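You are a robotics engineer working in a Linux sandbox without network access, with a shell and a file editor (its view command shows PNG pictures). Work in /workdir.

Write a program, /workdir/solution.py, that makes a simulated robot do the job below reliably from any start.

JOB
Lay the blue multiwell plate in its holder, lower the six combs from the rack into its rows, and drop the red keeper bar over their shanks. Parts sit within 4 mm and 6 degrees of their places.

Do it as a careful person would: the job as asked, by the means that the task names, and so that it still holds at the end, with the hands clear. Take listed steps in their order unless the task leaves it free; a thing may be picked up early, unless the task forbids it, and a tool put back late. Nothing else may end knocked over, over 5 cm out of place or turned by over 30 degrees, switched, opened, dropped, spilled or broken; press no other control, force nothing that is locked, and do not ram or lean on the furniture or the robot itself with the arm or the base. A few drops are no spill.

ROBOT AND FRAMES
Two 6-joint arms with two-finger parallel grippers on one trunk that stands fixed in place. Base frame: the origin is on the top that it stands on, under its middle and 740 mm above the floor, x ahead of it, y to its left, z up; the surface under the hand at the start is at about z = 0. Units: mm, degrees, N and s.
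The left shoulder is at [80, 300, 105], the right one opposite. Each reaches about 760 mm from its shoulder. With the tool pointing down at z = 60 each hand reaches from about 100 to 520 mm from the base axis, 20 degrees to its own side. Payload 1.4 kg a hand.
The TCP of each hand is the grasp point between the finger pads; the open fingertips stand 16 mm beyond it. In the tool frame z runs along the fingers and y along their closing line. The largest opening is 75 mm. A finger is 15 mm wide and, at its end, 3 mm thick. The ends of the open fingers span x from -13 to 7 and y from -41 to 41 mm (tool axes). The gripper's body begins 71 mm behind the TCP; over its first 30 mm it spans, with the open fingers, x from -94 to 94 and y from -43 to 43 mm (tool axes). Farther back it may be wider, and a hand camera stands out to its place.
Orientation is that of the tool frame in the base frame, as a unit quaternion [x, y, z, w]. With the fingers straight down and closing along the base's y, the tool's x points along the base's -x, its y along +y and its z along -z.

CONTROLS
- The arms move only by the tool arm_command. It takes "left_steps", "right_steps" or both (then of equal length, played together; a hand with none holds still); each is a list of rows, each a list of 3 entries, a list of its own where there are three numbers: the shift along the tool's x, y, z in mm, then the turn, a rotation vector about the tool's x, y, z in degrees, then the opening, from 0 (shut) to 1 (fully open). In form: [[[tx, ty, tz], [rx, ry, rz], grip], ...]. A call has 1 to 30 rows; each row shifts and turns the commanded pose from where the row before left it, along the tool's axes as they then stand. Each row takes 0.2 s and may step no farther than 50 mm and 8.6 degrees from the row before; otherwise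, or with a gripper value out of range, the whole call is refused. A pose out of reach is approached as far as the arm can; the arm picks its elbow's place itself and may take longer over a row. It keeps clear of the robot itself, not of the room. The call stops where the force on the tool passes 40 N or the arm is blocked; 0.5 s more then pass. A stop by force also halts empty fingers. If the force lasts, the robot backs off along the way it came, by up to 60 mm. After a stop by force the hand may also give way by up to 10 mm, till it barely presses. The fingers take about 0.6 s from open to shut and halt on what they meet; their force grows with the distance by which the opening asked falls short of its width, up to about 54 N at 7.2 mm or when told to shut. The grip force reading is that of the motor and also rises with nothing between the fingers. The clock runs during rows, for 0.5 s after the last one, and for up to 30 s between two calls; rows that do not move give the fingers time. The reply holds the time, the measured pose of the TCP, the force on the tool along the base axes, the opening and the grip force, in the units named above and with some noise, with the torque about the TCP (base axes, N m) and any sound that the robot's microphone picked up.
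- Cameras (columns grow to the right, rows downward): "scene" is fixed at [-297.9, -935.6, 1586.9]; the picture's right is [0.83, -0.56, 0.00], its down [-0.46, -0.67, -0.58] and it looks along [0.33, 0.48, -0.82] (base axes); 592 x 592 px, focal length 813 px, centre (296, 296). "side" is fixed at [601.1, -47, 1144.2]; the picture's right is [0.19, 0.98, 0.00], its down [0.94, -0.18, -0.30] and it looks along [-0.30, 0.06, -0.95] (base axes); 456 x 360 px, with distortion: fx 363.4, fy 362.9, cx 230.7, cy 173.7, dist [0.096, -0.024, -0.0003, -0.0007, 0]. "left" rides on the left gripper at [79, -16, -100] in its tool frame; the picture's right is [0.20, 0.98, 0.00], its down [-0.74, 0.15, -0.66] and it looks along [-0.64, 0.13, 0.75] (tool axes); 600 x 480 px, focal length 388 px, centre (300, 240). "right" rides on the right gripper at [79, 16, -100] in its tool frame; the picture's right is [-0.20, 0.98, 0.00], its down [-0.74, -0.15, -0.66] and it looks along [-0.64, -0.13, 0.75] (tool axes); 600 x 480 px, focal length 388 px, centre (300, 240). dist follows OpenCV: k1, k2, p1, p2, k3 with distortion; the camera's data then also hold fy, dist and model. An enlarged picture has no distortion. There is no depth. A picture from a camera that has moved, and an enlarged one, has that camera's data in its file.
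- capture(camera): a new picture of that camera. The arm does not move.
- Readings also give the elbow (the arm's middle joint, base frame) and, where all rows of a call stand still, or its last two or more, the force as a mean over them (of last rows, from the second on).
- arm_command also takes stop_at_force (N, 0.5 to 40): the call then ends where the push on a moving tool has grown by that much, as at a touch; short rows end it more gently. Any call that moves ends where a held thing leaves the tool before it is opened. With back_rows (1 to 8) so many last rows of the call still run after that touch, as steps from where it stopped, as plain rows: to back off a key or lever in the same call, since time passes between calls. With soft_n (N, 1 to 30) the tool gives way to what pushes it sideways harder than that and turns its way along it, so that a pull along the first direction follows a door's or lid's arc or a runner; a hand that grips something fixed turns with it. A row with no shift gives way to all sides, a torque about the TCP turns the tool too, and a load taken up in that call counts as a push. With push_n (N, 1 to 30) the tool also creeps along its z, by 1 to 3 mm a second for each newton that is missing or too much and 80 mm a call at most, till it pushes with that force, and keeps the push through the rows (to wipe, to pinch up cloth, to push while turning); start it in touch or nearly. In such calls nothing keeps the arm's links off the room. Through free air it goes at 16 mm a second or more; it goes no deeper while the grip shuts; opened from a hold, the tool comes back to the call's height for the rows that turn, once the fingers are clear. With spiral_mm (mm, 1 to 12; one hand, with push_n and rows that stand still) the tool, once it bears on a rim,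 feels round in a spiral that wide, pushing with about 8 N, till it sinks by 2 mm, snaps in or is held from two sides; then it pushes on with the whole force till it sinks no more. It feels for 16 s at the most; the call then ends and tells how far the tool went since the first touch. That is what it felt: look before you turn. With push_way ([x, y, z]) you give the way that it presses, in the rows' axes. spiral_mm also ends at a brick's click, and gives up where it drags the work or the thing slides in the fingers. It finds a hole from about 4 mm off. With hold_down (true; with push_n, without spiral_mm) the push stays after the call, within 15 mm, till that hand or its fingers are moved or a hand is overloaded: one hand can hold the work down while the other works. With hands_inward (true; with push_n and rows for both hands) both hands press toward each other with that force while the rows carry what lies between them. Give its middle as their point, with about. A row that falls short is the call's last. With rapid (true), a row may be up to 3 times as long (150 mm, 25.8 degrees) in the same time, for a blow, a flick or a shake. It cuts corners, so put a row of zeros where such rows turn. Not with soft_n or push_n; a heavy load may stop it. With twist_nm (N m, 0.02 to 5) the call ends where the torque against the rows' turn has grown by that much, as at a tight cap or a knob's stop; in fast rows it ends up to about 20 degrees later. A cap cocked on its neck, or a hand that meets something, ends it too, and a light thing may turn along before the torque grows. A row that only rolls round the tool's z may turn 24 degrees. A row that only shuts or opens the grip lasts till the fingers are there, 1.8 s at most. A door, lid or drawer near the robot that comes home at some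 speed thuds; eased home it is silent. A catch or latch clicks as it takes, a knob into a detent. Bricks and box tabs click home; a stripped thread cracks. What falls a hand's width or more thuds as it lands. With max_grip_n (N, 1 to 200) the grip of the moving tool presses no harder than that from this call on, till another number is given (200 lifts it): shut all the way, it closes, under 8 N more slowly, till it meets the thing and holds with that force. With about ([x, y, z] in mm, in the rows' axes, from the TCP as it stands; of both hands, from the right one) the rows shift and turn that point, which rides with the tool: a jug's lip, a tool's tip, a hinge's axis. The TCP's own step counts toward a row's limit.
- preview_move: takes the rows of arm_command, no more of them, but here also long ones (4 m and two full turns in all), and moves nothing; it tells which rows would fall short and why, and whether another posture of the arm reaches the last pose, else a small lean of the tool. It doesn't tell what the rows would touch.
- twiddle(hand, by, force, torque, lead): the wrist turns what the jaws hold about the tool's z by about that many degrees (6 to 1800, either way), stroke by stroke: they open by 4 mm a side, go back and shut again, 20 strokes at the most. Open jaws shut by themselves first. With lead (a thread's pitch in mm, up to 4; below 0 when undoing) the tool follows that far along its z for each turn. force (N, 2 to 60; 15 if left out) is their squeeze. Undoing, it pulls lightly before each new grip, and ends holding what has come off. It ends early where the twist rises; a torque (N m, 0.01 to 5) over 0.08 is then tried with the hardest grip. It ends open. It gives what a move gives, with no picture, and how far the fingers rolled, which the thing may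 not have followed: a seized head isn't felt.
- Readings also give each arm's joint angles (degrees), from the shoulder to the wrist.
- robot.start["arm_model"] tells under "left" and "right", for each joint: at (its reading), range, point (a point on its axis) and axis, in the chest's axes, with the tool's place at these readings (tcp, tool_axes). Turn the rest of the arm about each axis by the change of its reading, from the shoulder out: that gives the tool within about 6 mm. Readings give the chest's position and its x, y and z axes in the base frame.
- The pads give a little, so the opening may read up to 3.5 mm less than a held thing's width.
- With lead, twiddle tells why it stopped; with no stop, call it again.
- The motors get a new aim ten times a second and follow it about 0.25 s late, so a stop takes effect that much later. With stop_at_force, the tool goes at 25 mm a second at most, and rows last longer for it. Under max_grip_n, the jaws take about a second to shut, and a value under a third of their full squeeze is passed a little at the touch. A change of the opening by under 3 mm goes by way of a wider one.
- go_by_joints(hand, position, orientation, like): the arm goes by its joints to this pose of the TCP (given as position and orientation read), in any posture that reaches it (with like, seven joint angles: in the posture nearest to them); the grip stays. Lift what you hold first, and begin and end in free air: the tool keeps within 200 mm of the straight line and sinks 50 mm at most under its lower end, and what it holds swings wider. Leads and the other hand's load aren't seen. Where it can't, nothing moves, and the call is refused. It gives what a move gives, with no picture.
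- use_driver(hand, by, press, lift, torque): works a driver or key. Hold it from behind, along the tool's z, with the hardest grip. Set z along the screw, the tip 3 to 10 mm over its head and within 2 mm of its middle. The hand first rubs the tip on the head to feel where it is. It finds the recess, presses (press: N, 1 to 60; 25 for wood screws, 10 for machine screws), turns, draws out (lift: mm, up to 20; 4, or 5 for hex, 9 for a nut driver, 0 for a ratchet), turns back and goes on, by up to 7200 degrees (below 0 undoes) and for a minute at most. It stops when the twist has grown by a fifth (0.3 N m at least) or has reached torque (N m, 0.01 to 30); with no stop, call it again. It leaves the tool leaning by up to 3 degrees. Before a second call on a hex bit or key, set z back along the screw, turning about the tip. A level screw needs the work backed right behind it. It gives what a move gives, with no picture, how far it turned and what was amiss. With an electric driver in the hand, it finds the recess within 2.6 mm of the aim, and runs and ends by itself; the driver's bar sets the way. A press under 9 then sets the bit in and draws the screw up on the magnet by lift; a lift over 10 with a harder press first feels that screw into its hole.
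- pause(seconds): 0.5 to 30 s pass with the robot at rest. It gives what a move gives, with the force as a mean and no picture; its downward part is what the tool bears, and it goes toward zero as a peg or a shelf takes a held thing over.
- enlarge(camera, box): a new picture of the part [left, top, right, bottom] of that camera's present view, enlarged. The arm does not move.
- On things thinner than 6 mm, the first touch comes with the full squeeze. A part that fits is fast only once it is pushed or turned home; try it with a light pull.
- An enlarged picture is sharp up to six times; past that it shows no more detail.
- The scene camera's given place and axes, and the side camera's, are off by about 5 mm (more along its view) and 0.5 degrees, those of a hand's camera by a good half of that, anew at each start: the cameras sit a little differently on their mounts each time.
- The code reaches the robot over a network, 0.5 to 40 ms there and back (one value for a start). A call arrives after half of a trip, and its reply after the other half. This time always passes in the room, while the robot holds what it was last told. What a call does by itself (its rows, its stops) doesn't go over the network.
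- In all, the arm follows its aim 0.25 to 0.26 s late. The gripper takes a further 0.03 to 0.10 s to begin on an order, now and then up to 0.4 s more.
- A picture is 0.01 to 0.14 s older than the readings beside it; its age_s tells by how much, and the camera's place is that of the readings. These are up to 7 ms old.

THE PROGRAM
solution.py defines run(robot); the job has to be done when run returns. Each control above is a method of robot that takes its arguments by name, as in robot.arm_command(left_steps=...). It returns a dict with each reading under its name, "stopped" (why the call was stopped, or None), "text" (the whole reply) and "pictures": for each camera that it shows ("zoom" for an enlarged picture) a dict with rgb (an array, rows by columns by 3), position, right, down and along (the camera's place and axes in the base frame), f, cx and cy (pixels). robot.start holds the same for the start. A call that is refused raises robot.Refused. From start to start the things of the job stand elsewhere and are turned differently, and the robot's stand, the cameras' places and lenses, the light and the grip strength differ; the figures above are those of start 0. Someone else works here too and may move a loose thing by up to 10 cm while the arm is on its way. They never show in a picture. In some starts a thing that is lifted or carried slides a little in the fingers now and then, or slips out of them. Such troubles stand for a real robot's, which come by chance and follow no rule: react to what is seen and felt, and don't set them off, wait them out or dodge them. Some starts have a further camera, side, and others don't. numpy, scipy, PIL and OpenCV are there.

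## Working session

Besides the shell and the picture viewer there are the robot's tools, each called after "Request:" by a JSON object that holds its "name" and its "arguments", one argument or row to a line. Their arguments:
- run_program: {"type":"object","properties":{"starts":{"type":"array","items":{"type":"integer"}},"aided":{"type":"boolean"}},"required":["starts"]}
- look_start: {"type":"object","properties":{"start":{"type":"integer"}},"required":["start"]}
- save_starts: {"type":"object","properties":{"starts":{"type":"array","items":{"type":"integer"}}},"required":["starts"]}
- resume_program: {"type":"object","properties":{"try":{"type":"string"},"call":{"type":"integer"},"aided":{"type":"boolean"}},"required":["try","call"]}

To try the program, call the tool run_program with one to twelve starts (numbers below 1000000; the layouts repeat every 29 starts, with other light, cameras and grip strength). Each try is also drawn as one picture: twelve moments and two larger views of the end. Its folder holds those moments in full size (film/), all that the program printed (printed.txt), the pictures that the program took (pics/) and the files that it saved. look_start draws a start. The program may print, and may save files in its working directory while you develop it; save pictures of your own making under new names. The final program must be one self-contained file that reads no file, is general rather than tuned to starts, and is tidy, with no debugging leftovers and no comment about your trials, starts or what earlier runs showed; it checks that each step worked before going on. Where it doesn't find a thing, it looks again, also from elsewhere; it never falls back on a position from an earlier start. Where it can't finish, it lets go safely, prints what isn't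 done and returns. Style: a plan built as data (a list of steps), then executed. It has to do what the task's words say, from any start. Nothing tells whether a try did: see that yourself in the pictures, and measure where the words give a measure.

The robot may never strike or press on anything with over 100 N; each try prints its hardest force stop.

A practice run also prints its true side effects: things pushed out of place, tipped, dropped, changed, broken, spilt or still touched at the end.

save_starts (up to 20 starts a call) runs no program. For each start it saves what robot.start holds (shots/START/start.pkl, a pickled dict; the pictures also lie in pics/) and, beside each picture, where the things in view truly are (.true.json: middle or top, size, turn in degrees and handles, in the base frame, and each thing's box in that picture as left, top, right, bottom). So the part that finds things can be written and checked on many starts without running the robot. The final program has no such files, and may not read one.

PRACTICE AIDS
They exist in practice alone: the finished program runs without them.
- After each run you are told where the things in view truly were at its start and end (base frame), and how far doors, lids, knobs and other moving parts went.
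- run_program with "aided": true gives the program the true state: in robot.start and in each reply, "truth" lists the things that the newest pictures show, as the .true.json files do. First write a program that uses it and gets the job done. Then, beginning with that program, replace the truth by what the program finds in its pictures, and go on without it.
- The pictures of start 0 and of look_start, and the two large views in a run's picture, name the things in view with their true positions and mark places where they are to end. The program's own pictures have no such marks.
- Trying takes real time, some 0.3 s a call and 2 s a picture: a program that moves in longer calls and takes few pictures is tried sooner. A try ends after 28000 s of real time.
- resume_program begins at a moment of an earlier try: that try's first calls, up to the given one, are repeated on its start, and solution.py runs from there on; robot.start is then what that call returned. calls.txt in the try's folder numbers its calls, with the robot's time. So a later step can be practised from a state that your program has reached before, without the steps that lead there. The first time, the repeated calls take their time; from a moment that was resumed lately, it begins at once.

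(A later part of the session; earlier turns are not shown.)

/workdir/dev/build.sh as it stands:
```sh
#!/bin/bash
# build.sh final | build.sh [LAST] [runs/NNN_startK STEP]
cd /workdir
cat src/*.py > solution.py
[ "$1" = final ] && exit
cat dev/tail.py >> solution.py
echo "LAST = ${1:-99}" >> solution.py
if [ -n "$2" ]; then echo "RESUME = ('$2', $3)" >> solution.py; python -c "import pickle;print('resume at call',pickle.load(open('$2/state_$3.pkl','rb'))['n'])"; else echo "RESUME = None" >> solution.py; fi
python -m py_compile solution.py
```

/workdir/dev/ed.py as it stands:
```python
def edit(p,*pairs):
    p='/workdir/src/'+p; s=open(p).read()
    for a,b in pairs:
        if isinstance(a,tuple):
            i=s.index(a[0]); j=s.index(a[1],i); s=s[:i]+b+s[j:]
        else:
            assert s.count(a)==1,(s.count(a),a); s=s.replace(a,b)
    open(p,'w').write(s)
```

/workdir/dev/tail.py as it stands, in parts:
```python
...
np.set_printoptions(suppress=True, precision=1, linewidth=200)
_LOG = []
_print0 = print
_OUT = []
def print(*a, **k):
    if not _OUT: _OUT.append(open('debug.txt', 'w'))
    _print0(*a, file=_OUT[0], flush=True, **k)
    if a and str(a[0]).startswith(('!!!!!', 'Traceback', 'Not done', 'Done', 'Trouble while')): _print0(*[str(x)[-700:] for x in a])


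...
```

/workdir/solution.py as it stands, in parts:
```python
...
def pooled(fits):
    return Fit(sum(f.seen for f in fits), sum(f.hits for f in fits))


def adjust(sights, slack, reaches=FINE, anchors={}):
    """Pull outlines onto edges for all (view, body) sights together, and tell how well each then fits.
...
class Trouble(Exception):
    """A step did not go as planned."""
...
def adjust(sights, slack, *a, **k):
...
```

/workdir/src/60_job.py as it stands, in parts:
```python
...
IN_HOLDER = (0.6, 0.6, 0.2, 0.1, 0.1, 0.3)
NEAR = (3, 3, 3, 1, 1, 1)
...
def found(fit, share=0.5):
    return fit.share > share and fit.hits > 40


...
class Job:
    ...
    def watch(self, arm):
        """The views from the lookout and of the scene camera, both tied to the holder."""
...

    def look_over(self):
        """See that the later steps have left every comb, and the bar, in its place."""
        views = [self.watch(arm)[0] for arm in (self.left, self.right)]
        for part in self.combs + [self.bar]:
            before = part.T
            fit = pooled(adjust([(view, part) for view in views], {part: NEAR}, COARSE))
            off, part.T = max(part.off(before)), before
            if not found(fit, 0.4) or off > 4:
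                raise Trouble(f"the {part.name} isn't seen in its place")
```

```bash
cd /workdir/dev; python - <<'E'
import re
p='/workdir/src/60_job.py'; s=open(p).read()
i=s.index("    def look_over(self):")
s=s[:i]+'''    def look_over(self):
        """See, from both sides, that the later steps have left every part in its place."""
        views = [self.watch(arm)[0] for arm in (self.left, self.right)]
        slack = {**{view: NEAR for view in views}, **{part: IN_HOLDER for part in self.placed}}
        fits = adjust([(view, body) for body in self.placed + [self.holder] for view in views], slack)
        for part, *pair in zip(self.placed, fits[::2], fits[1::2]):
            if not found(pooled(pair), 0.36):
                raise Trouble(f"the {part.name} isn't seen in its place")

'''
open(p,'w').write(s)
E
cd ..; dev/build.sh final; awk 'length>120' solution.py; python -m pyflakes solution.py 2>&1 | head; grep -n "tilt_of\|wrap(\|facing(\|RACK_TOP_Z\|STILL\|APART" solution.py | cut -c1-140; awk '/===== step 9/{f=1} f' runs/025_start84/debug.txt | grep -v "^   fit" | cut -c1-170 | head -24
```

```text
python3.13: No module named pyflakes
55:def tilt_of(T):
59:def wrap(angle, period=360.0):
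79:def facing(T, heading):
81:    return T if abs(wrap(yaw_of(T) - heading)) <= 90 else T @ level(0, 0, 0, 180)
195:RIM_Z, REST_Z, RAIL_Z, RACK_FLOOR_Z, RACK_TOP_Z = 17.3, 35.0, 76.0, 8.0, 46.0
246:    return [Solid(slab(106, 126, 38, RACK_TOP_Z, 8), BRIGHT, spacing=8), Solid(box(-106, 106, -126, 126, 0, 38))]
393:APART = (12, 12, 12, 6, 6, 4)  # poses nearer than this count as one find
476:        return facing(trial.T, yaw_of(body.T)), fit
490:            if len(leads) <= keep and within(T) and all(np.abs(between(T, U) / APART).max() > 1 for U in leads[1:]):
569:            near = np.array([-bearing, 0, 90, 60, 90, wrap(bearing - heading)])
694:STILL = (1, 1, 1, 0.05, 0.05, 0.05)
923:        slack = {seen: NEAR, scene: STILL, own: NEAR, part: NEAR, **{b: IN_HOLDER for b in self.placed}}
===== step 9 drop the keeper bar over the shanks (after call 272)
273 t=383.5 l at [169.4 140.6 227.6] miss [ 1.8 -2.3  1.6 -0.2 -0.2 -0.5] gap 74.9 F [0.5, -0.4, 0.4]  
   seek keeper bar in 274_zoom: 198/0.99 [427.8 -416.6 -12.7 | 0.0 -1.3 -15.5] off [ 77.8  53.4 -12.7  -0.1  -1.3 -15.5] 4.7s
275 t=390.5 r at [ 413.9 -417.5  168.4] miss [-3.   1.3  0.4 -0.   0.  -0.2] gap 74.9 F [-3.8, 1.2, -2.9]  
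276 t=391.9 r at [ 376.9 -406.7   97.5] miss [ 0.8  0.9  0.   0.   0.3 -0.1] gap 47.2 F [3.3, -1.0, 2.1]  
   seek keeper bar in 277_right: 141/0.90 [417.5 -433.0 -4.3 | -0.9 -1.1 -14.6] off [ -4.2 -12.8  -4.3  -1.2  -0.9   0.8] 2.0s
      keeper bar [413.3 -423.6 -0.1 | -0.0 -0.0 -14.8] truth off [-3.7  4.4 -0.1] yaw 0.2 tilt 0
      right error [ 0.7 -0.4  0.1  2.4  1.1 -0.9  2.   3.8]
278 t=394.5 r at [ 404.3 -420.2   43.2] miss [ 1.3  0.7  2.7 -0.  -0.3  0.1] gap 47.2 F [0.9, 0.2, 1.0]  
279 t=395.5 r at [ 402.8 -420.6   40.1] miss [-0.2  0.3 -0.4  0.  -0.1 -0. ] gap 47.2 F [-0.4, -0.3, 1.1]  
   seek keeper bar in 280_right: 34/0.21 [414.0 -437.3 38.3 | -2.2 -13.6 -20.6] off [  0.7 -13.7  38.4  -6.2 -12.2  -6. ] 1.9s
!!!!! step 9 call 280: the keeper bar isn't where it was
Trouble: the keeper bar isn't where it was
281 t=397.3 l at [169.  141.4 227.2] miss [ 1.5 -1.5  1.2 -0.2 -0.1 -0.4] gap 74.9 F [1.0, -0.4, -0.1]  
282 t=401.2 r at [ 402.9 -419.4  226.2] miss [ 0.1  1.2  1.2 -0.  -0.1  0.1] gap 47.2 F [-0.6, 0.2, -1.0]  
283 t=404.4 r at [ 172.9 -176.1  227.1] miss [ 2.7  1.   1.1  0.2 -0.1 -0.2] gap 74.9 F [-0.3, 1.1, 1.4]  
===== step 9 drop the keeper bar over the shanks (after call 283)
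284 t=405.4 l at [169.1 141.5 227. ] miss [ 1.5 -1.4  1.  -0.2 -0.2 -0.4] gap 74.9 F [-0.4, 0.0, 0.7]  
      left error [ 0.3 -0.8  0.4  0.1  3.2 -0.7 -2.8 -3.1]
      keeper bar [310.1 -15.8 116.9 | -0.1 1.0 0.2] truth off [-50.8 436.2 116.9] yaw 18.2 tilt 0
287 t=408.9 r at [ 207.2 -349.8  176.7] miss [ 1.5  1.2  1.7 -0.4 -0.4  0.3] gap 74.9 F [-1.0, 1.6, -1.4]  
   seek keeper bar in 288_right: 188/0.94 [358.8 -445.8 -7.1 | -0.7 -0.2 -17.8] off [-54.5 -22.2  -7.1  -0.7   0.   -3. ] 3.6s
      keeper bar [356.7 -444.3 -0.1 | -0.0 -0.0 -17.8] truth off [-4.3  7.7 -0.1] yaw 0.2 tilt 0
      right error [ 0.7 -0.5 -1.3  3.7  1.1 -0.8  2.   3.8]
```

```bash
cd /workdir/dev; python - <<'E'
from ed import edit
edit('10_geom.py',('''def tilt_of(T):
    return np.degrees(np.arccos(np.clip(T[2, 2], -1, 1)))


''',''),('''def wrap(angle, period=360.0):
    return (angle + period / 2) % period - period / 2
''','''def wrap(angle):
    return (angle + 180) % 360 - 180
'''))
extra='''

def tilt_of(T):
    return np.degrees(np.arccos(np.clip(T[2, 2], -1, 1)))


def wrap(angle, period=360.0):
    return (angle + period / 2) % period - period / 2

'''
s=open('tail.py').read().replace("_LOG = []\n","_LOG = []\n"+extra,1); open('tail.py','w').write(s)
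open('v.py','a').write(extra)
E
cd ..; dev/build.sh final; python - <<'E'
import ast,re,collections
src=open('/workdir/solution.py').read(); t=ast.parse(src)
names=set()
for n in ast.walk(t):
    if isinstance(n,(ast.FunctionDef,ast.ClassDef)): names.add(n.name)
    if isinstance(n,ast.Name) and isinstance(n.ctx,ast.Store): names.add(n.id)
    if isinstance(n,ast.arg): names.add(n.arg)
    if isinstance(n,ast.Attribute) and isinstance(n.ctx,ast.Store): names.add(n.attr)
    if isinstance(n,ast.alias): names.add(n.asname or n.name)
print([n for n in names if len(re.findall(r'\b'+n+r'\b',src))<2])
for f in ast.walk(t):
    if isinstance(f,ast.FunctionDef):
        st={n.id for n in ast.walk(f) if isinstance(n,ast.Name) and isinstance(n.ctx,ast.Store)}|{a.arg for a in f.args.args}
        ld={n.id for n in ast.walk(f) if isinstance(n,ast.Name) and isinstance(n.ctx,ast.Load)}
        if st-ld-{'_','self'}: print(f.name,st-ld-{'_','self'})
E
sed -n '/def drop_bar/,$p' solution.py
```

```text
['run']
run {'name'}
    def drop_bar(self):
        arm, watcher, bar = self.right, self.left, self.bar

        def goal():
            shanks = np.array([apply(comb.T, (0, 0, SHANK_TOP_Z - 8)) for comb in self.combs])
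            x, y, _ = -SIX @ shanks
            return level(*shanks.mean(0)[:2], self.plate.T[2, 3] + SEAT_Z + SHOULDER_Z, np.degrees(np.arctan2(y, x)))

        self.withdraw(watcher)
        stops = [goal() @ pose((60, -170, 52)), goal() @ pose((0, 0, 52))]
        if self.retrying and bar.held is None and self.sits(watcher, bar, goal()):
            self.placed.append(bar)
            return
        if bar.held is None:
            self.fetch_bar(stops)
        self.check_hold(arm, bar)
        if bar.off(goal())[0] > 40:
            arm.swing(stops[0] @ inv(bar.held))
            self.check_hold(arm, bar)
            self.carry(arm, bar, *stops)
        self.put(arm, watcher, bar, goal, (40, 15, 0))

    def fetch_bar(self, stops):
        """Lift the bar by its middle. Where it lies too cramped for that, first move it to the open bench."""
        arm, bar = self.right, self.bar
        self.find(arm, bar, BAR_AREA, closely=self.retrying)
        if self.bar_grasp(MID_BAR, stops)[0] < 5:
            things, outline = self.obstacles(), np.mgrid[-93:94:31, -16:17:32, 0:1].reshape(3, -1).T
            spots = [level(*arm.points[0, :2], 0, bearing) @ pose((255, 0, 0)) for bearing in range(30, -80, -5)]
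            spot = max(spots, key=lambda T: min(distance(apply(T, outline), things), 50))
            self.lift_bar(*self.bar_grasp(MID_BAR + (45, -50, 65, -70), [spot])[1:])
            arm.swing(arm.eased(shifted(spot, z=165) @ inv(bar.held)))
            self.check_hold(arm, bar)
            self.carry(arm, bar, shifted(spot, z=30))
            self.lower(arm, bar, spot, (0,))
            self.let_go(arm, bar)
            self.rise(arm)
            bar.T = levelled(bar.T, 0)
        self.lift_bar(*self.bar_grasp(MID_BAR, stops)[1:])

    def obstacles(self):
        """Solids that cover the loaded holder, the block that the plate lay on, and the robot's feet."""
        loaded = box(-114, 114, -128, 128, -76, 11), box(-90, 90, -100, 100, 0, 44), box(-85, 85, -9, 9, 0, 76)
        feet = [Solid(circle(x, y, 0, 50) + circle(x, y, 250, 50)) for x, y in ((0, 0), self.right.points[0, :2])]
        block = Solid(apply(self.rest, box(-70, 70, -60, 60, -REST_Z, 0)))
        return [Solid(apply(self.holder.T, corners)) for corners in loaded] + [block] + feet

    def bar_grasp(self, places, stops):
        """The grasp, at one of the places along the bar, that has most room: that room, the bar's pose, the grasp."""
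        arm, bar, things, options = self.right, self.bar, self.obstacles(), []
        hand = np.vstack([np.linspace(c[:, None], c, 5).reshape(-1, 3) for c in arm.hand(bar.width + bar.play)])
        for along, lean, turn in product(places, (28, 32, 22, 16, 8, 0), (0, 180)):
            T, grasp = bar.T @ level(0, 0, 0, turn), tool_pose((along, 0, 18), 0, lean)
            way = [T @ grasp @ pose((0, 0, -back)) for back in (0, 45, 90)] + [shifted(T @ grasp, z=40)]
            room = arm.room(*way, *[stop @ grasp for stop in stops])
            options.append((min(room, 8, *[distance(apply(tool, hand), things) / 2 for tool in way]), T, grasp))
        return max(options, key=lambda option: option[0])

    def lift_bar(self, T, grasp):
        arm, bar = self.right, self.bar
        bar.T = T
        arm.swing(arm.eased(shifted(bar.T @ grasp, z=150)))
        self.approach(arm, bar, grasp, ON_TABLE, bar.width + bar.play, 90)
        self.take(arm, bar, grasp)
        self.carry(arm, bar, shifted(bar.T, z=40), arm.eased(shifted(bar.T @ grasp, z=165)) @ inv(grasp), speed=15)

    def look_over(self):
        """See, from both sides, that the later steps have left every part in its place."""
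        views = [self.watch(arm)[0] for arm in (self.left, self.right)]
        slack = {**{view: NEAR for view in views}, **{part: IN_HOLDER for part in self.placed}}
        fits = adjust([(view, body) for body in self.placed + [self.holder] for view in views], slack)
        for part, *pair in zip(self.placed, fits[::2], fits[1::2]):
            if not found(pooled(pair), 0.36):
                raise Trouble(f"the {part.name} isn't seen in its place")

PLAN = [("raise the hands", Job.clear_hands),
        ("find the holder", Job.survey),
        ("lay the plate in its holder", Job.lay_plate),
        *[(f"lower comb {i + 1} into its row", Job.lower_comb, i) for i in range(6)],
        ("drop the keeper bar over the shanks", Job.drop_bar),
        ("take the hands clear", Job.clear_hands),
        ("see that all is in place", Job.look_over)]
ATTEMPTS = 6


def works(action, job, *arguments):
    try:
        action(job, *arguments)
    except (Trouble, job.robot.Refused, ValueError, cv2.error) as trouble:
        print(f"Trouble: {trouble}")
        return False
    return True


def attempt(job, step, arguments):
    """Run a step until it has worked; False if it never does, with the hands empty and clear."""
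    for count in range(ATTEMPTS):
        job.retrying = count > 0
        if works(step, job, *arguments):
            return True
        for _ in range(3):
            if works(Job.recover, job, count % 2 == 1):
                break
    return False


def run(robot):
    job = Job(robot)
    for index, (name, step, *arguments) in enumerate(PLAN):
        if not attempt(job, step, arguments):
            print("Not done: " + "; ".join(entry[0] for entry in PLAN[index:]))
            return
    print("Done: plate, six combs and keeper bar are in place.")
```

```bash
cd /workdir && cat dev/build.sh && cat src/90_run.py && tail -20 src/60_job.py && wc -l src/*.py solution.py
```

```text
#!/bin/bash
# build.sh final | build.sh [LAST] [runs/NNN_startK STEP]
cd /workdir
cat src/*.py > solution.py
[ "$1" = final ] && exit
cat dev/tail.py >> solution.py
echo "LAST = ${1:-99}" >> solution.py
if [ -n "$2" ]; then echo "RESUME = ('$2', $3)" >> solution.py; python -c "import pickle;print('resume at call',pickle.load(open('$2/state_$3.pkl','rb'))['n'])"; else echo "RESUME = None" >> solution.py; fi
python -m py_compile solution.py
PLAN = [("raise the hands", Job.clear_hands),
        ("find the holder", Job.survey),
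        ("lay the plate in its holder", Job.lay_plate),
        *[(f"lower comb {i + 1} into its row", Job.lower_comb, i) for i in range(6)],
        ("drop the keeper bar over the shanks", Job.drop_bar),
        ("take the hands clear", Job.clear_hands),
        ("see that all is in place", Job.look_over)]
ATTEMPTS = 6


def works(action, job, *arguments):
    try:
        action(job, *arguments)
    except (Trouble, job.robot.Refused, ValueError, cv2.error) as trouble:
        print(f"Trouble: {trouble}")
        return False
    return True


def attempt(job, step, arguments):
    """Run a step until it has worked; False if it never does, with the hands empty and clear."""
    for count in range(ATTEMPTS):
        job.retrying = count > 0
        if works(step, job, *arguments):
            return True
        for _ in range(3):
            if works(Job.recover, job, count % 2 == 1):
                break
    return False


def run(robot):
    job = Job(robot)
    for index, (name, step, *arguments) in enumerate(PLAN):
        if not attempt(job, step, arguments):
            print("Not done: " + "; ".join(entry[0] for entry in PLAN[index:]))
            return
    print("Done: plate, six combs and keeper bar are in place.")
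            options.append((min(room, 8, *[distance(apply(tool, hand), things) / 2 for tool in way]), T, grasp))
        return max(options, key=lambda option: option[0])

    def lift_bar(self, T, grasp):
        arm, bar = self.right, self.bar
        bar.T = T
        arm.swing(arm.eased(shifted(bar.T @ grasp, z=150)))
        self.approach(arm, bar, grasp, ON_TABLE, bar.width + bar.play, 90)
        self.take(arm, bar, grasp)
        self.carry(arm, bar, shifted(bar.T, z=40), arm.eased(shifted(bar.T @ grasp, z=165)) @ inv(grasp), speed=15)

    def look_over(self):
        """See, from both sides, that the later steps have left every part in its place."""
        views = [self.watch(arm)[0] for arm in (self.left, self.right)]
        slack = {**{view: NEAR for view in views}, **{part: IN_HOLDER for part in self.placed}}
        fits = adjust([(view, body) for body in self.placed + [self.holder] for view in views], slack)
        for part, *pair in zip(self.placed, fits[::2], fits[1::2]):
            if not found(pooled(pair), 0.36):
                raise Trouble(f"the {part.name} isn't seen in its place")

    79 src/10_geom.py
   108 src/20_shapes.py
    75 src/30_parts.py
   232 src/40_view.py
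   187 src/50_arm.py
   574 src/60_job.py
    38 src/90_run.py
  1293 solution.py
  2586 total
```

```bash
cd /workdir && cat src/60_job.py
```

```text
# ---------------------------------------------------------------- the job

# How far a body may be from where it is thought to be: x, y, z and the turns about them, in its own axes.
ON_TABLE = (100, 100, 0.7, 0.2, 0.2, 30)
IN_RACK = (100, 100, 0.7, 3, 0.3, 30)
IN_SLOT = (2, 3, 0.7, 3, 0.3, 1)
IN_HOLDER = (0.6, 0.6, 0.2, 0.1, 0.1, 0.3)
NEAR = (3, 3, 3, 1, 1, 1)
STILL = (1, 1, 1, 0.05, 0.05, 0.05)

# The stretches of the bench that are searched: their middles, and their half widths along the same six axes.
HOLDER_AREA = [level(290, -45, RAIL_Z)], (80, 80, 0, 0, 0, 10)
PLATE_AREA = [level(330, -330, REST_Z, -90)], (170, 170, 0, 0, 0, 55)
RACK_AREA = [level(345, 270, 0)], (140, 140, 0, 0, 0, 40)
BAR_AREA = [level(350, -470, 0), level(220, -170, 0)], (190, 190, 0, 0, 0, 90)

SEAT_Z = -70.4  # of a comb's tips, above the plate's underside
SHOULDER_Z, SHANK_TOP_Z = 114.0, 146.0  # above a comb's tips
CARRY_Z = 110.0  # of the underside of what is carried over the holder
FREE_Z = 215.0  # from here up an empty hand passes over everything
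MID_BAR = (-5, 20, -25)  # gripped at these places along it, the bar hangs level


class Part(Body):
    """A body that gets handled: its weight, its width in the fingers, and the points that have to land well."""

    def __init__(self, name, shape, pitches, weight, width, play, probes):
        super().__init__(name, shape, pitches=pitches)
        self.weight, self.width, self.play, self.probes = weight, width, play, np.array(probes, float)
        self.held = None  # its pose in the tool frame
        self.trail = []  # its poses since it was last gripped, each with the arm's reading errors there

    def off(self, goal):
        """How far its probes are from where they would be at the goal: sideways, and up or down."""
        off = apply(self.T, self.probes) - apply(goal, self.probes)
        return norm(off[:, :2], axis=1).max(), np.abs(off[:, 2]).max()


def own_axes(slack, T):
    """The covariance for deviations that are given along a body's own axes."""
    R = block_diag(T[:3, :3], T[:3, :3]) * slack
    return R @ R.T


def grip_slack(tool, T):
    """The covariance of a pose between the fingers: it is loose along the pads and about its own z."""
    axes = np.array([1.2 * tool[:3, 1], 3 * T[:3, 2], 0.8 * np.cross(tool[:3, 1], T[:3, 2])])
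    J = np.vstack([np.c_[(tool[:3, :3] * (3, 0.7, 3)).T, np.zeros((3, 3))],
                   np.c_[np.radians(np.cross(axes, T[:3, 3] - tool[:3, 3])), axes]])
    return J.T @ J


def found(fit, share=0.5):
    return fit.share > share and fit.hits > 40


def flat(T):
    return np.array([T[0, 3], T[1, 3], yaw_of(T)])


def length_of(spots):
    """Points along combs that stand at these spots (x, y, yaw)."""
    yaw = np.radians(spots[..., None, 2:])
    return spots[..., None, :2] + np.linspace(-99, 99, 13)[:, None] * np.concatenate([np.cos(yaw), np.sin(yaw)], -1)


class Job:
    def __init__(self, robot):
        self.robot = robot
        self.left, self.right = Arm(robot, "left"), Arm(robot, "right")
        self.scene, self.scene_fix = robot.start["pictures"]["scene"], np.eye(4)
        self.holder, self.rack = Body("holder", holder_shape()), Body("rack", rack_shape())
        self.plate = Part("plate", plate_shape(), [(WELL_PITCH, 0, 0), (0, ROW_PITCH, 0)],
                          weight=2.5, width=19.5, play=5, probes=box(-115, 115, -101, 101, 0, 0)[::2])
        self.bar = Part("keeper bar", bar_shape(), [(ROW_PITCH, 0, 0)],
                        weight=1.2, width=32, play=15, probes=[(-76, 0, 0), (76, 0, 0)])
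        self.combs = [Part(f"comb {i + 1}", comb_shape(), [(WELL_PITCH, 0, 0)],
                           weight=3.8, width=16, play=7, probes=[(-85, 0, 0), (85, 0, 0)]) for i in range(6)]
        self.rest = None  # the top of the block that the plate lies on at first
        self.placed, self.retrying = [], False

    # ------------------------------------------------------------ looking

    def bodies(self):
        return [b for b in [self.holder, self.plate, self.rack, self.bar] + self.combs if b.T is not None]

    def screens(self):
        return self.left.screens() + self.right.screens()

    def hand_view(self, arm):
        picture = self.robot.capture(camera=arm.side)["pictures"][arm.side]
        return View(picture, arm.true() @ arm.mount, self.screens(), self.bodies())

    def scene_view(self, centre, radius):
        """The scene camera's view, enlarged round a point."""
        whole = View(self.scene, self.scene_fix @ camera_pose(self.scene))
        half = min(radius * whole.f / whole.depth(centre), whole.size.min() / 2)
        middle = np.clip(whole.project(centre), half, whole.size - half)
        frame = np.r_[middle - half, middle + half].round().astype(int).tolist()
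        picture = self.robot.enlarge(camera="scene", box=frame)["pictures"]["zoom"]
        return View(picture, self.scene_fix @ camera_pose(picture), self.screens(), self.bodies())

    def calibrate(self, arm, view):
        """Find where the hand's camera sits, from the fingers in its picture."""
        own, fingers, tried = View(view.picture), Body("fingers", finger_shape(arm.gap), np.eye(4)), []
        for shift in np.mgrid[-5:6:5, -5:6:5, -5:6:5].reshape(3, -1).T:
            own.T = arm.given_mount @ pose(shift)
            fit, = adjust([(own, fingers)], {own: (2.5, 2.5, 2.5, 0.25, 0.25, 0.25)}, WIDE, {own: arm.given_mount})
            tried.append((fit.share, own.T))
        share, mount = max(tried, key=lambda t: t[0])
        if share > 0.6:
            arm.mount = mount
            view.T = arm.true() @ arm.mount
        return share > 0.6

    def tie(self, arm, view, body, T, slack):
        """The body shows at T in the hand's view: share the difference between its pose and the reading errors."""
        anchors = {view: view.T, body: body.T}
        view.T = body.T @ inv(T) @ view.T
        fit, = adjust([(view, body)], {view: arm.camera_slack(), body: own_axes(slack, body.T)}, FINE, anchors)
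        return fit

    def register(self, arm, view, body, slack, span, share=0.45):
        """Find the body in the hand's view, and set both its pose and the arm's reading errors right."""
        before, (T, fit) = body.T, seek(view, body, span)
        if found(fit, share) and found(self.tie(arm, view, body, T, slack), share):
            arm.learn(view)
            return True
        body.T = before
        return False

    def searches(self, arm, middles, radius, closely):
        """Views of the places, each with its place and whether it is the hand's: from afar, then from close by."""
        for middle in [] if closely else middles:
            yield self.scene_view(middle[:3, 3], radius), middle, False
        height = FREE_Z if arm is self.left else FREE_Z - 40  # only the left hand passes over combs
        for turn, middle in product((0, -25, 25), middles):
            foot = level(*arm.points[0, :2], 0, yaw_of(arm.outward(*middle[:2, 3])) + turn)
            reach = max(norm(middle[:2, 3] - foot[:2, 3]) - 220, 120)
            arm.swing(arm.eased(foot @ tool_pose((reach, 0, height), 0, 15)), FULL_GAP)
            yield self.hand_view(arm), middle, True
            yield self.scene_view(middle[:3, 3], radius), middle, False

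    def find(self, arm, body, area, closely=False):
        """Search for a body round where it was last, and in its area. Gives the view that shows it."""
        middles, span = area
        z = middles[0][2, 3]
        if body.T is not None:
            middles = [levelled(body.T, z)] + middles
        for view, middle, by_hand in self.searches(arm, middles, span[0] + 140, closely):
            T, fit = seek(view, body.at(middle), span, 3000 if by_hand else 1000)
            if found(fit):
                eye = view.T[:3, 3]
                body.T = level(*eye + (T[:3, 3] - eye) * (z - eye[2]) / (T[2, 3] - eye[2]), yaw_of(T))
                if by_hand and found(self.tie(arm, view, body, T, ON_TABLE)):
                    arm.learn(view)
                return view
        raise Trouble(f"the {body.name} is nowhere to be seen")

    def racked(self):
        """The combs that are still to go, with their poses in the rack."""
        return {comb: pose((0, RACK_PITCH * j, RACK_FLOOR_Z)) for comb, j in zip(self.combs, SIX)
                if comb not in self.placed and comb.held is None}

    def set_rack(self, T):
        self.rack.T = T
        for comb, slot in self.racked().items():
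            comb.T = None if T is None else T @ slot

    def find_rack(self):
        """Find the rack with its combs. They may lean, so each is then fitted by itself to tell the slots apart."""
        def merit(T):
            self.set_rack(T)
            view.bodies = self.bodies()
            return pooled([adjust([(view, c)], {c: own_axes(IN_SLOT, c.T)}, WIDE)[0] for c in self.racked()]).merit

        tops = [s for comb, slot in self.racked().items() for s in placed(comb.shape[:4], slot)]
        loaded = Body("rack", self.rack.shape + tops, self.rack.T, [(0, RACK_PITCH, 0)])
        self.set_rack(None)
        try:
            view = self.find(self.left, loaded, RACK_AREA, closely=True)
            loaded.T = max((loaded.T @ pose((0, RACK_PITCH * j, 0)) for j in SEVEN), key=merit)
        finally:
            self.set_rack(loaded.T)

    def lookout(self, arm):
        """From here the hand's camera sees the holder and what hangs over it."""
        side = 1 if arm is self.left else -1
        holder = HOLDER_AREA[0][0] if self.holder.T is None else self.holder.T
        poses = [holder @ tool_pose((x, 160 * side, z), -47 * side, lean)
                 for lean in (30, 35, 40) for x in (-140, -125, -110) for z in (150, 140, 130)]
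        return max(poses, key=lambda T: min(arm.room(T), 2))

    def watch(self, arm):
        """The views from the lookout and of the scene camera, both tied to the holder."""
        view = self.hand_view(arm)
        view.unclear = WELL
        fit, = adjust([(view, self.holder)], {view: arm.camera_slack()}, COARSE)
        if fit.share < 0.6:
            view.T = arm.true() @ arm.mount
            if not self.register(arm, view, self.holder, (0.01,) * 6, (50, 50, 40, 8, 8, 8)):
                raise Trouble("the holder isn't to be seen from the lookout")
        arm.learn(view)
        return view, self.scene_view(apply(self.holder.T, (0, 0, 30)), 180)

    def check_hold(self, arm, part):
        """See how the part sits in the fingers now: it may have slid down and twisted."""
        view, tool, tried = self.hand_view(arm), arm.true(), []
        for drop, twist in product((0, 5, 10, 15), (0, -6, 6)):
            trial = part.at(tool @ part.held @ level(0, 0, -drop, twist))
            fit, = adjust([(view, trial)], {trial: grip_slack(tool, trial.T)}, WIDE)
            tried.append((fit.share - 0.03 * bool(tried), trial.T))
            if fit.share > 0.78:
                break
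        share, T = max(tried, key=lambda t: t[0])
        if share > 0.5:
            part.held = inv(tool) @ T
        part.T = tool @ part.held
        return view

    def measure(self, arm, watcher, part):
        """Fit the held part, and the hand that holds it, to the holder: in the pictures of three cameras."""
        own, (seen, scene) = self.check_hold(arm, part), self.watch(watcher)
        for span, effort in (((15, 15, 12, 4, 4, 4), 200), ((30, 30, 20, 10, 10, 10), 2000)):
            sought, fit = seek(seen, part, span, effort)
            if found(fit, 0.6):
                break
        if not found(fit):
            raise Trouble(f"the {part.name} isn't to be seen over the holder")
        marks, tried = [self.holder] + self.placed, []
        sights = [(view, part) for view in (seen, scene, own)] + [(own, b) for b in marks]
        ray = sought[:3, 3] - seen.T[:3, 3]
        for part.T in [part.T] + [shifted(sought, *ray / norm(ray) * depth) for depth in (0, -8, 8)]:
            own.T = part.T @ inv(part.held) @ arm.mount
            fit = pooled(adjust(sights, {part: NEAR, own: NEAR}, COARSE))
            tried.append((fit.merit, part.T, own.T))
        _, part.T, own.T = max(tried, key=lambda t: t[0])
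        slack = {seen: NEAR, scene: STILL, own: NEAR, part: NEAR, **{b: IN_HOLDER for b in self.placed}}
        adjust([(view, b) for view in (seen, scene, own) for b in marks + [part]], slack)
        arm.learn(own)
        part.held = inv(arm.true()) @ part.T

    def sits(self, watcher, part, goal):
        """Whether the part is seen to sit at its goal."""
        before, part.T = part.T, goal
        views = self.watch(watcher)
        fits = adjust([(view, part) for view in views], {part: NEAR}, COARSE)
        if found(fits[0]) and max(part.off(goal)) < 4:
            return True
        part.T = before
        return False

    # ------------------------------------------------------------ handling

    def approach(self, arm, part, grasp, slack, opening, distance):
        """Come down on the part, looking at it from afar and from close by; gives the last view."""
        arm.move(arm.eased(part.T @ grasp @ pose((0, 0, -distance))), opening=opening)
        for span in ((18, 18, 12, 4, 4, 6), (5, 5, 5, 2, 2, 2)):
            view = self.hand_view(arm)
            if not self.register(arm, view, part, slack, span):
                raise Trouble(f"the {part.name} isn't where it was")
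            arm.settle(shifted(part.T @ grasp @ pose((0, 0, -12)), z=12), [(0, 0, 14)], 1.2, 3)
        return view

    def take(self, arm, part, grasp):
        arm.settle(part.T @ grasp, [(0, 0, 14)], 1.5, 1.5, speed=8, tries=3)
        arm.grip(0)
        if abs(arm.gap - part.width + 1) > 3:
            raise Trouble(f"the fingers missed the {part.name}")
        part.held, part.trail = inv(arm.true()) @ part.T, [(part.T, arm.error.copy())]
        arm.load = part

    def carry(self, arm, part, *stops, speed=25.0):
        arm.weight = part.weight
        part.trail += [(T, arm.error.copy()) for T in stops]
        arm.move(*[T @ inv(part.held) for T in stops], speed=speed)
        part.T = arm.true() @ part.held
        if arm.gap < part.width - 5:
            raise Trouble(f"the {part.name} has slipped out of the fingers")

    def hold_at(self, arm, part, T, sideways, upward, **options):
        arm.settle(T @ inv(part.held), apply(part.held, part.probes), sideways, upward, **options)
        part.T = arm.true() @ part.held

    def line_up(self, arm, watcher, part, goal, height):
        """Bring the held part right over its goal, as the cameras see it."""
        self.measure(arm, watcher, part)
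        for tolerance in (1.6, 1.8, 2.2, 3.0):
            self.hold_at(arm, part, shifted(goal(), z=height), 1.2, 2.5)
            self.measure(arm, watcher, part)
            aside, above = part.off(shifted(goal(), z=height))
            if aside < tolerance and above < 5:
                return
        raise Trouble(f"the {part.name} won't line up with its place")

    def lower(self, arm, part, goal, heights):
        """Lower the part by stages; False if it comes to stand on something."""
        for height in heights:
            self.hold_at(arm, part, shifted(goal, z=height), 9, 9, speed=8, tries=1)
            if arm.miss(apply(part.held, part.probes))[1] > 7:
                return False
        arm.weight = 0.0
        self.hold_at(arm, part, shifted(goal, z=-1), 9, 9, speed=4, tries=1)
        return True

    def put(self, arm, watcher, part, goal, heights):
        """Line the part up at the first height and lower it through the others; let go once it sits."""
        for _ in range(3):
            self.line_up(arm, watcher, part, goal, heights[0])
            if self.lower(arm, part, goal(), heights[1:]) and self.sits(watcher, part, goal()):
                break
            self.carry(arm, part, shifted(goal(), z=heights[0] + 5), speed=10)
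        else:
            raise Trouble(f"the {part.name} won't go down into its place")
        self.let_go(arm, part)
        if not self.sits(watcher, part, goal()):
            raise Trouble(f"the {part.name} doesn't sit in its place")
        self.placed.append(part)

    def let_go(self, arm, part):
        arm.weight, arm.load, part.held = 0.0, None, None
        arm.yield_to_load()
        arm.grip(part.width + part.play)
        arm.move(shifted(arm.true(arm.aim), z=40), speed=10, fine=True)

    def put_back(self, arm, part):
        """Take the part back the way it came, and leave it where it was taken."""
        arm.weight = part.weight
        while len(part.trail) > 1:
            T, arm.error = part.trail.pop()
            arm.move(T @ inv(part.held), speed=15)
        (home, arm.error), = part.trail
        height = np.clip((arm.true() @ part.held)[2, 3] - home[2, 3], 0, 45)
        for x, y in ((0, 0), (0, 4), (0, -4), (4, 0), (-4, 0)):
            self.hold_at(arm, part, home @ pose((x, y, height)), 1.2, 2.5, tries=3)
            if self.lower(arm, part, home @ pose((x, y, 0)), (height / 2, 0)):
                break
        self.let_go(arm, part)

    def rise(self, arm):
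        """Lift the empty hand into free air, leaning it out as far as its reach demands."""
        T = arm.true()
        if T[2, 3] < FREE_Z - 15:
            arm.move(*[arm.eased(shifted(T, z=z)) for z in np.arange(FREE_Z + 10 - T[2, 3], 0, -25)[::-1]], speed=15)
            if arm.miss()[1] < -20:
                arm.move(T, speed=10)
                raise Trouble(f"the {arm.side} hand is caught on something")

    def withdraw(self, arm):
        self.rise(arm)
        arm.swing(self.lookout(arm), FULL_GAP)

    def route(self, comb, end, grasp, margin):
        """Stops that take a comb round the other combs and the arms to the end pose. None if there is no way."""
        things = [length_of(flat(c.T)) for c in self.combs if c is not comb]
        things += [c[:, :2] for c in self.right.screens()[:4]]
        things.append(np.array(circle(*self.left.points[0], 60))[:, :2])
        obstacles = cKDTree(np.vstack(things))

        def clearance(spots):
            return obstacles.query(length_of(spots), distance_upper_bound=60)[0].min(-1).clip(0, 60)

        def lifted(spot):
            return level(*spot[:2], CARRY_Z, spot[2])

        ends = np.array([flat(comb.T), flat(end)])
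        low = min(ends[0, 0], self.holder.T[0, 3] - 140), ends[1, 1] + 1, -135
        spots = ends[1] + np.mgrid[-300:300:25, 0:700:25, -48:150:12].reshape(3, -1).T
        spots = spots[((spots > low) & (spots < np.maximum(ends.max(0) + 15, (340, 0, 0)))).all(1)]
        spots = np.vstack([ends, spots[clearance(spots) > 38]])
        room = np.array([90, 90] + [self.left.room(lifted(s) @ grasp) for s in spots[2:]])
        spots, room = spots[room > margin], room[room > margin]
        length = norm((spots[:, None] - spots) * (1, 1, 2), axis=2)
        a, b = np.nonzero(length < 63)
        gap = clearance(spots[a] + (spots[b] - spots[a]) * np.linspace(0.25, 1, 4)[:, None, None]).min(0)
        cost = np.zeros_like(length)
        passable = gap > np.where(a == 0, min(32, clearance(ends[0]) - 1), 32)
        cost[a, b] = (length[a, b] + 15) * (1 + ((60 - gap) / 15) ** 2 + np.maximum(6 - room[b], 0)) * passable
        before, stops = dijkstra(cost, indices=0, return_predecessors=True)[1], [1]
        while before[stops[0]] > 0:
            stops.insert(0, before[stops[0]])
        return [lifted(s) for s in spots[stops]] if before[1] >= 0 else None

    def recover(self, put_back):
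        """After a trouble: empty hands go to their lookouts; a held part stays in the hand or is put back."""
        for arm in (self.left, self.right):
            part = arm.load
            if part and arm.gap < part.width - 5:
                part.T, part.held, arm.load, arm.weight = arm.true() @ part.held, None, None, 0.0
            elif part and put_back:
                self.put_back(arm, part)
            if arm.load is None:
                if arm.opening == 0:
                    arm.grip(max(arm.gap + 5, 20))
                self.withdraw(arm)

    # ------------------------------------------------------------ steps

    def clear_hands(self):
        for arm in (self.left, self.right):
            if arm.gap < arm.opening - 1:  # open fingers that are wedged between two things would lift them
                arm.grip(arm.gap - 6)
            self.withdraw(arm)

    def survey(self):
        """Find the holder, and set the cameras and the arms right by it."""
        middles, span = HOLDER_AREA
        self.holder.T = None
        self.find(self.left, self.holder, (middles, np.multiply(span, 2 if self.retrying else 1)))
        for arm, doubt in ((self.left, 9), (self.right, 6)):
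            for roll in (0, 15, -15):
                arm.swing(arm.eased(self.lookout(arm) @ level(0, 0, 0, roll)))
                view = self.hand_view(arm)
                if self.calibrate(arm, view):
                    break
            else:
                raise Trouble(f"the {arm.side} hand's camera doesn't show the fingers")
            slack = (doubt, doubt, 0.3, 0.05, 0.05, 0.5)
            if not self.register(arm, view, self.holder, slack, (80, 80, 60, 10, 10, 10), 0.55):
                raise Trouble(f"the {arm.side} hand's camera doesn't show the holder")
        view = self.scene_view(self.holder.T[:3, 3], 200)
        T, fit = seek(view, self.holder, (40, 40, 0, 0, 0, 3))
        if found(fit):
            anchors = {view: view.T}
            view.T = self.holder.T @ inv(T) @ view.T
            adjust([(view, self.holder)], {view: (6, 6, 6, 0.6, 0.6, 0.6)}, FINE, anchors)
            self.scene_fix = view.T @ inv(camera_pose(view.picture))

    def lay_plate(self):
        arm, watcher, plate = self.right, self.left, self.plate
        goal = self.holder.T @ level(0, 0, 0, -90)
        watcher.swing(self.lookout(watcher))
        if self.retrying and plate.held is None and self.sits(watcher, plate, goal):
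            self.placed.append(plate)
        if plate not in self.placed:
            if plate.held is None:
                self.fetch_plate(goal)
            self.check_hold(arm, plate)
            self.carry(arm, plate, levelled(plate.T, CARRY_Z), levelled(goal, CARRY_Z))
            self.put(arm, watcher, plate, lambda: goal, (18, 0))
        plate.T = levelled(plate.T, RAIL_Z)
        self.withdraw(arm)

    def fetch_plate(self, goal):
        arm, plate = self.right, self.plate
        self.find(arm, plate, PLATE_AREA, closely=self.retrying)
        over = [levelled(T, CARRY_Z) for T in (plate.T, goal)]
        grasps = [tool_pose((0, ROW_PITCH / 2 - 3.5, 22.4), 90, lean) for lean in (12, 16, 20, 24)]
        grasp = max(grasps, key=lambda G: min(arm.room(*[T @ G for T in over + [plate.T, goal]]), 4))
        arm.swing(arm.eased(shifted(plate.T @ grasp, z=100)))
        self.approach(arm, plate, grasp, ON_TABLE, plate.width + plate.play, 75)
        if self.rest is None:
            self.rest = plate.T
        self.take(arm, plate, grasp)
        under_rail = apply(inv(self.holder.T) @ plate.T, plate.probes)[:, 1].max() + 150
        stops = [shifted(plate.T, z=8), shifted(plate.T, y=-under_rail, z=8)] if under_rail > 0 else [plate.T]
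        self.carry(arm, plate, *stops, levelled(stops[-1], CARRY_Z), speed=15)

    def lower_comb(self, index):
        arm, watcher, comb = self.left, self.right, self.combs[index]

        def goal():
            return self.plate.T @ pose((0, -ROW_PITCH * SIX[index], SEAT_Z))

        end = levelled(goal() @ pose((0, -25, 0)), CARRY_Z)
        if self.retrying and comb.held is None and self.sits(watcher, comb, goal()):
            self.placed.append(comb)
            return
        if comb.held is None:
            self.fetch_comb(comb, end, goal())
        self.check_hold(arm, comb)
        if comb.off(goal())[0] > 40:
            stops = self.route(comb, end, inv(comb.held), 0)
            if not stops:
                raise Trouble(f"there is no way for {comb.name}")
            self.carry(arm, comb, *stops)
        self.put(arm, watcher, comb, goal, (97, 68, 35, 0))
        self.rise(arm)

    def fetch_comb(self, comb, end, goal):
        arm = self.left
        if self.retrying or self.rack.T is None:
            self.find_rack()
        options = sorted(((turn, lean) for turn in (0, 5, 10, 20, 30) for lean in (30, 35, 40, 45)),
                         key=lambda o: abs(o[0] - 20) + 2 * abs(o[1] - 35) + 2 * max(0, -o[0] - yaw_of(comb.T)))
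        grasps = [level(0, 0, 133, turn) @ tool_pose((-2.5, 0, 0), 0, lean) for turn, lean in options]
        poses = comb.T, levelled(comb.T, CARRY_Z), end, levelled(goal, CARRY_Z), goal
        grasps.sort(key=lambda G: -min(arm.room(*[T @ G for T in poses]), 8))
        grasp = next((G for G in grasps[:8] if self.route(comb, end, G, 6)), grasps[0])
        slot = self.racked()[comb]
        arm.move(arm.eased(shifted(comb.T @ grasp @ pose((0, 0, -40)), z=50)), opening=40)
        view = self.approach(arm, comb, grasp, IN_RACK, 40, 72)
        before = Body("stray comb", comb.shape, comb.T @ pose((0, -RACK_PITCH, 0)))
        if adjust([(view, before)], {before: NEAR}, COARSE)[0].share > 0.55:
            raise Trouble("the rack has been moved")
        self.take(arm, comb, grasp)
        self.set_rack(levelled(comb.T, RACK_FLOOR_Z) @ inv(slot))
        self.carry(arm, comb, comb.T @ pose((0, 0, 45)), levelled(comb.T, CARRY_Z), speed=12)

    def drop_bar(self):
        arm, watcher, bar = self.right, self.left, self.bar

        def goal():
            shanks = np.array([apply(comb.T, (0, 0, SHANK_TOP_Z - 8)) for comb in self.combs])
            x, y, _ = -SIX @ shanks
            return level(*shanks.mean(0)[:2], self.plate.T[2, 3] + SEAT_Z + SHOULDER_Z, np.degrees(np.arctan2(y, x)))

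        self.withdraw(watcher)
        stops = [goal() @ pose((60, -170, 52)), goal() @ pose((0, 0, 52))]
        if self.retrying and bar.held is None and self.sits(watcher, bar, goal()):
            self.placed.append(bar)
            return
        if bar.held is None:
            self.fetch_bar(stops)
        self.check_hold(arm, bar)
        if bar.off(goal())[0] > 40:
            arm.swing(stops[0] @ inv(bar.held))
            self.check_hold(arm, bar)
            self.carry(arm, bar, *stops)
        self.put(arm, watcher, bar, goal, (40, 15, 0))

    def fetch_bar(self, stops):
        """Lift the bar by its middle. Where it lies too cramped for that, first move it to the open bench."""
        arm, bar = self.right, self.bar
        self.find(arm, bar, BAR_AREA, closely=self.retrying)
        if self.bar_grasp(MID_BAR, stops)[0] < 5:
            things, outline = self.obstacles(), np.mgrid[-93:94:31, -16:17:32, 0:1].reshape(3, -1).T
            spots = [level(*arm.points[0, :2], 0, bearing) @ pose((255, 0, 0)) for bearing in range(30, -80, -5)]
            spot = max(spots, key=lambda T: min(distance(apply(T, outline), things), 50))
            self.lift_bar(*self.bar_grasp(MID_BAR + (45, -50, 65, -70), [spot])[1:])
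            arm.swing(arm.eased(shifted(spot, z=165) @ inv(bar.held)))
            self.check_hold(arm, bar)
            self.carry(arm, bar, shifted(spot, z=30))
            self.lower(arm, bar, spot, (0,))
            self.let_go(arm, bar)
            self.rise(arm)
            bar.T = levelled(bar.T, 0)
        self.lift_bar(*self.bar_grasp(MID_BAR, stops)[1:])

    def obstacles(self):
        """Solids that cover the loaded holder, the block that the plate lay on, and the robot's feet."""
        loaded = box(-114, 114, -128, 128, -76, 11), box(-90, 90, -100, 100, 0, 44), box(-85, 85, -9, 9, 0, 76)
        feet = [Solid(circle(x, y, 0, 50) + circle(x, y, 250, 50)) for x, y in ((0, 0), self.right.points[0, :2])]
        block = Solid(apply(self.rest, box(-70, 70, -60, 60, -REST_Z, 0)))
        return [Solid(apply(self.holder.T, corners)) for corners in loaded] + [block] + feet

    def bar_grasp(self, places, stops):
        """The grasp, at one of the places along the bar, that has most room: that room, the bar's pose, the grasp."""
        arm, bar, things, options = self.right, self.bar, self.obstacles(), []
        hand = np.vstack([np.linspace(c[:, None], c, 5).reshape(-1, 3) for c in arm.hand(bar.width + bar.play)])
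        for along, lean, turn in product(places, (28, 32, 22, 16, 8, 0), (0, 180)):
            T, grasp = bar.T @ level(0, 0, 0, turn), tool_pose((along, 0, 18), 0, lean)
            way = [T @ grasp @ pose((0, 0, -back)) for back in (0, 45, 90)] + [shifted(T @ grasp, z=40)]
            room = arm.room(*way, *[stop @ grasp for stop in stops])
            options.append((min(room, 8, *[distance(apply(tool, hand), things) / 2 for tool in way]), T, grasp))
        return max(options, key=lambda option: option[0])

    def lift_bar(self, T, grasp):
        arm, bar = self.right, self.bar
        bar.T = T
        arm.swing(arm.eased(shifted(bar.T @ grasp, z=150)))
        self.approach(arm, bar, grasp, ON_TABLE, bar.width + bar.play, 90)
        self.take(arm, bar, grasp)
        self.carry(arm, bar, shifted(bar.T, z=40), arm.eased(shifted(bar.T @ grasp, z=165)) @ inv(grasp), speed=15)

    def look_over(self):
        """See, from both sides, that the later steps have left every part in its place."""
        views = [self.watch(arm)[0] for arm in (self.left, self.right)]
        slack = {**{view: NEAR for view in views}, **{part: IN_HOLDER for part in self.placed}}
        fits = adjust([(view, body) for body in self.placed + [self.holder] for view in views], slack)
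        for part, *pair in zip(self.placed, fits[::2], fits[1::2]):
            if not found(pooled(pair), 0.36):
                raise Trouble(f"the {part.name} isn't seen in its place")
```

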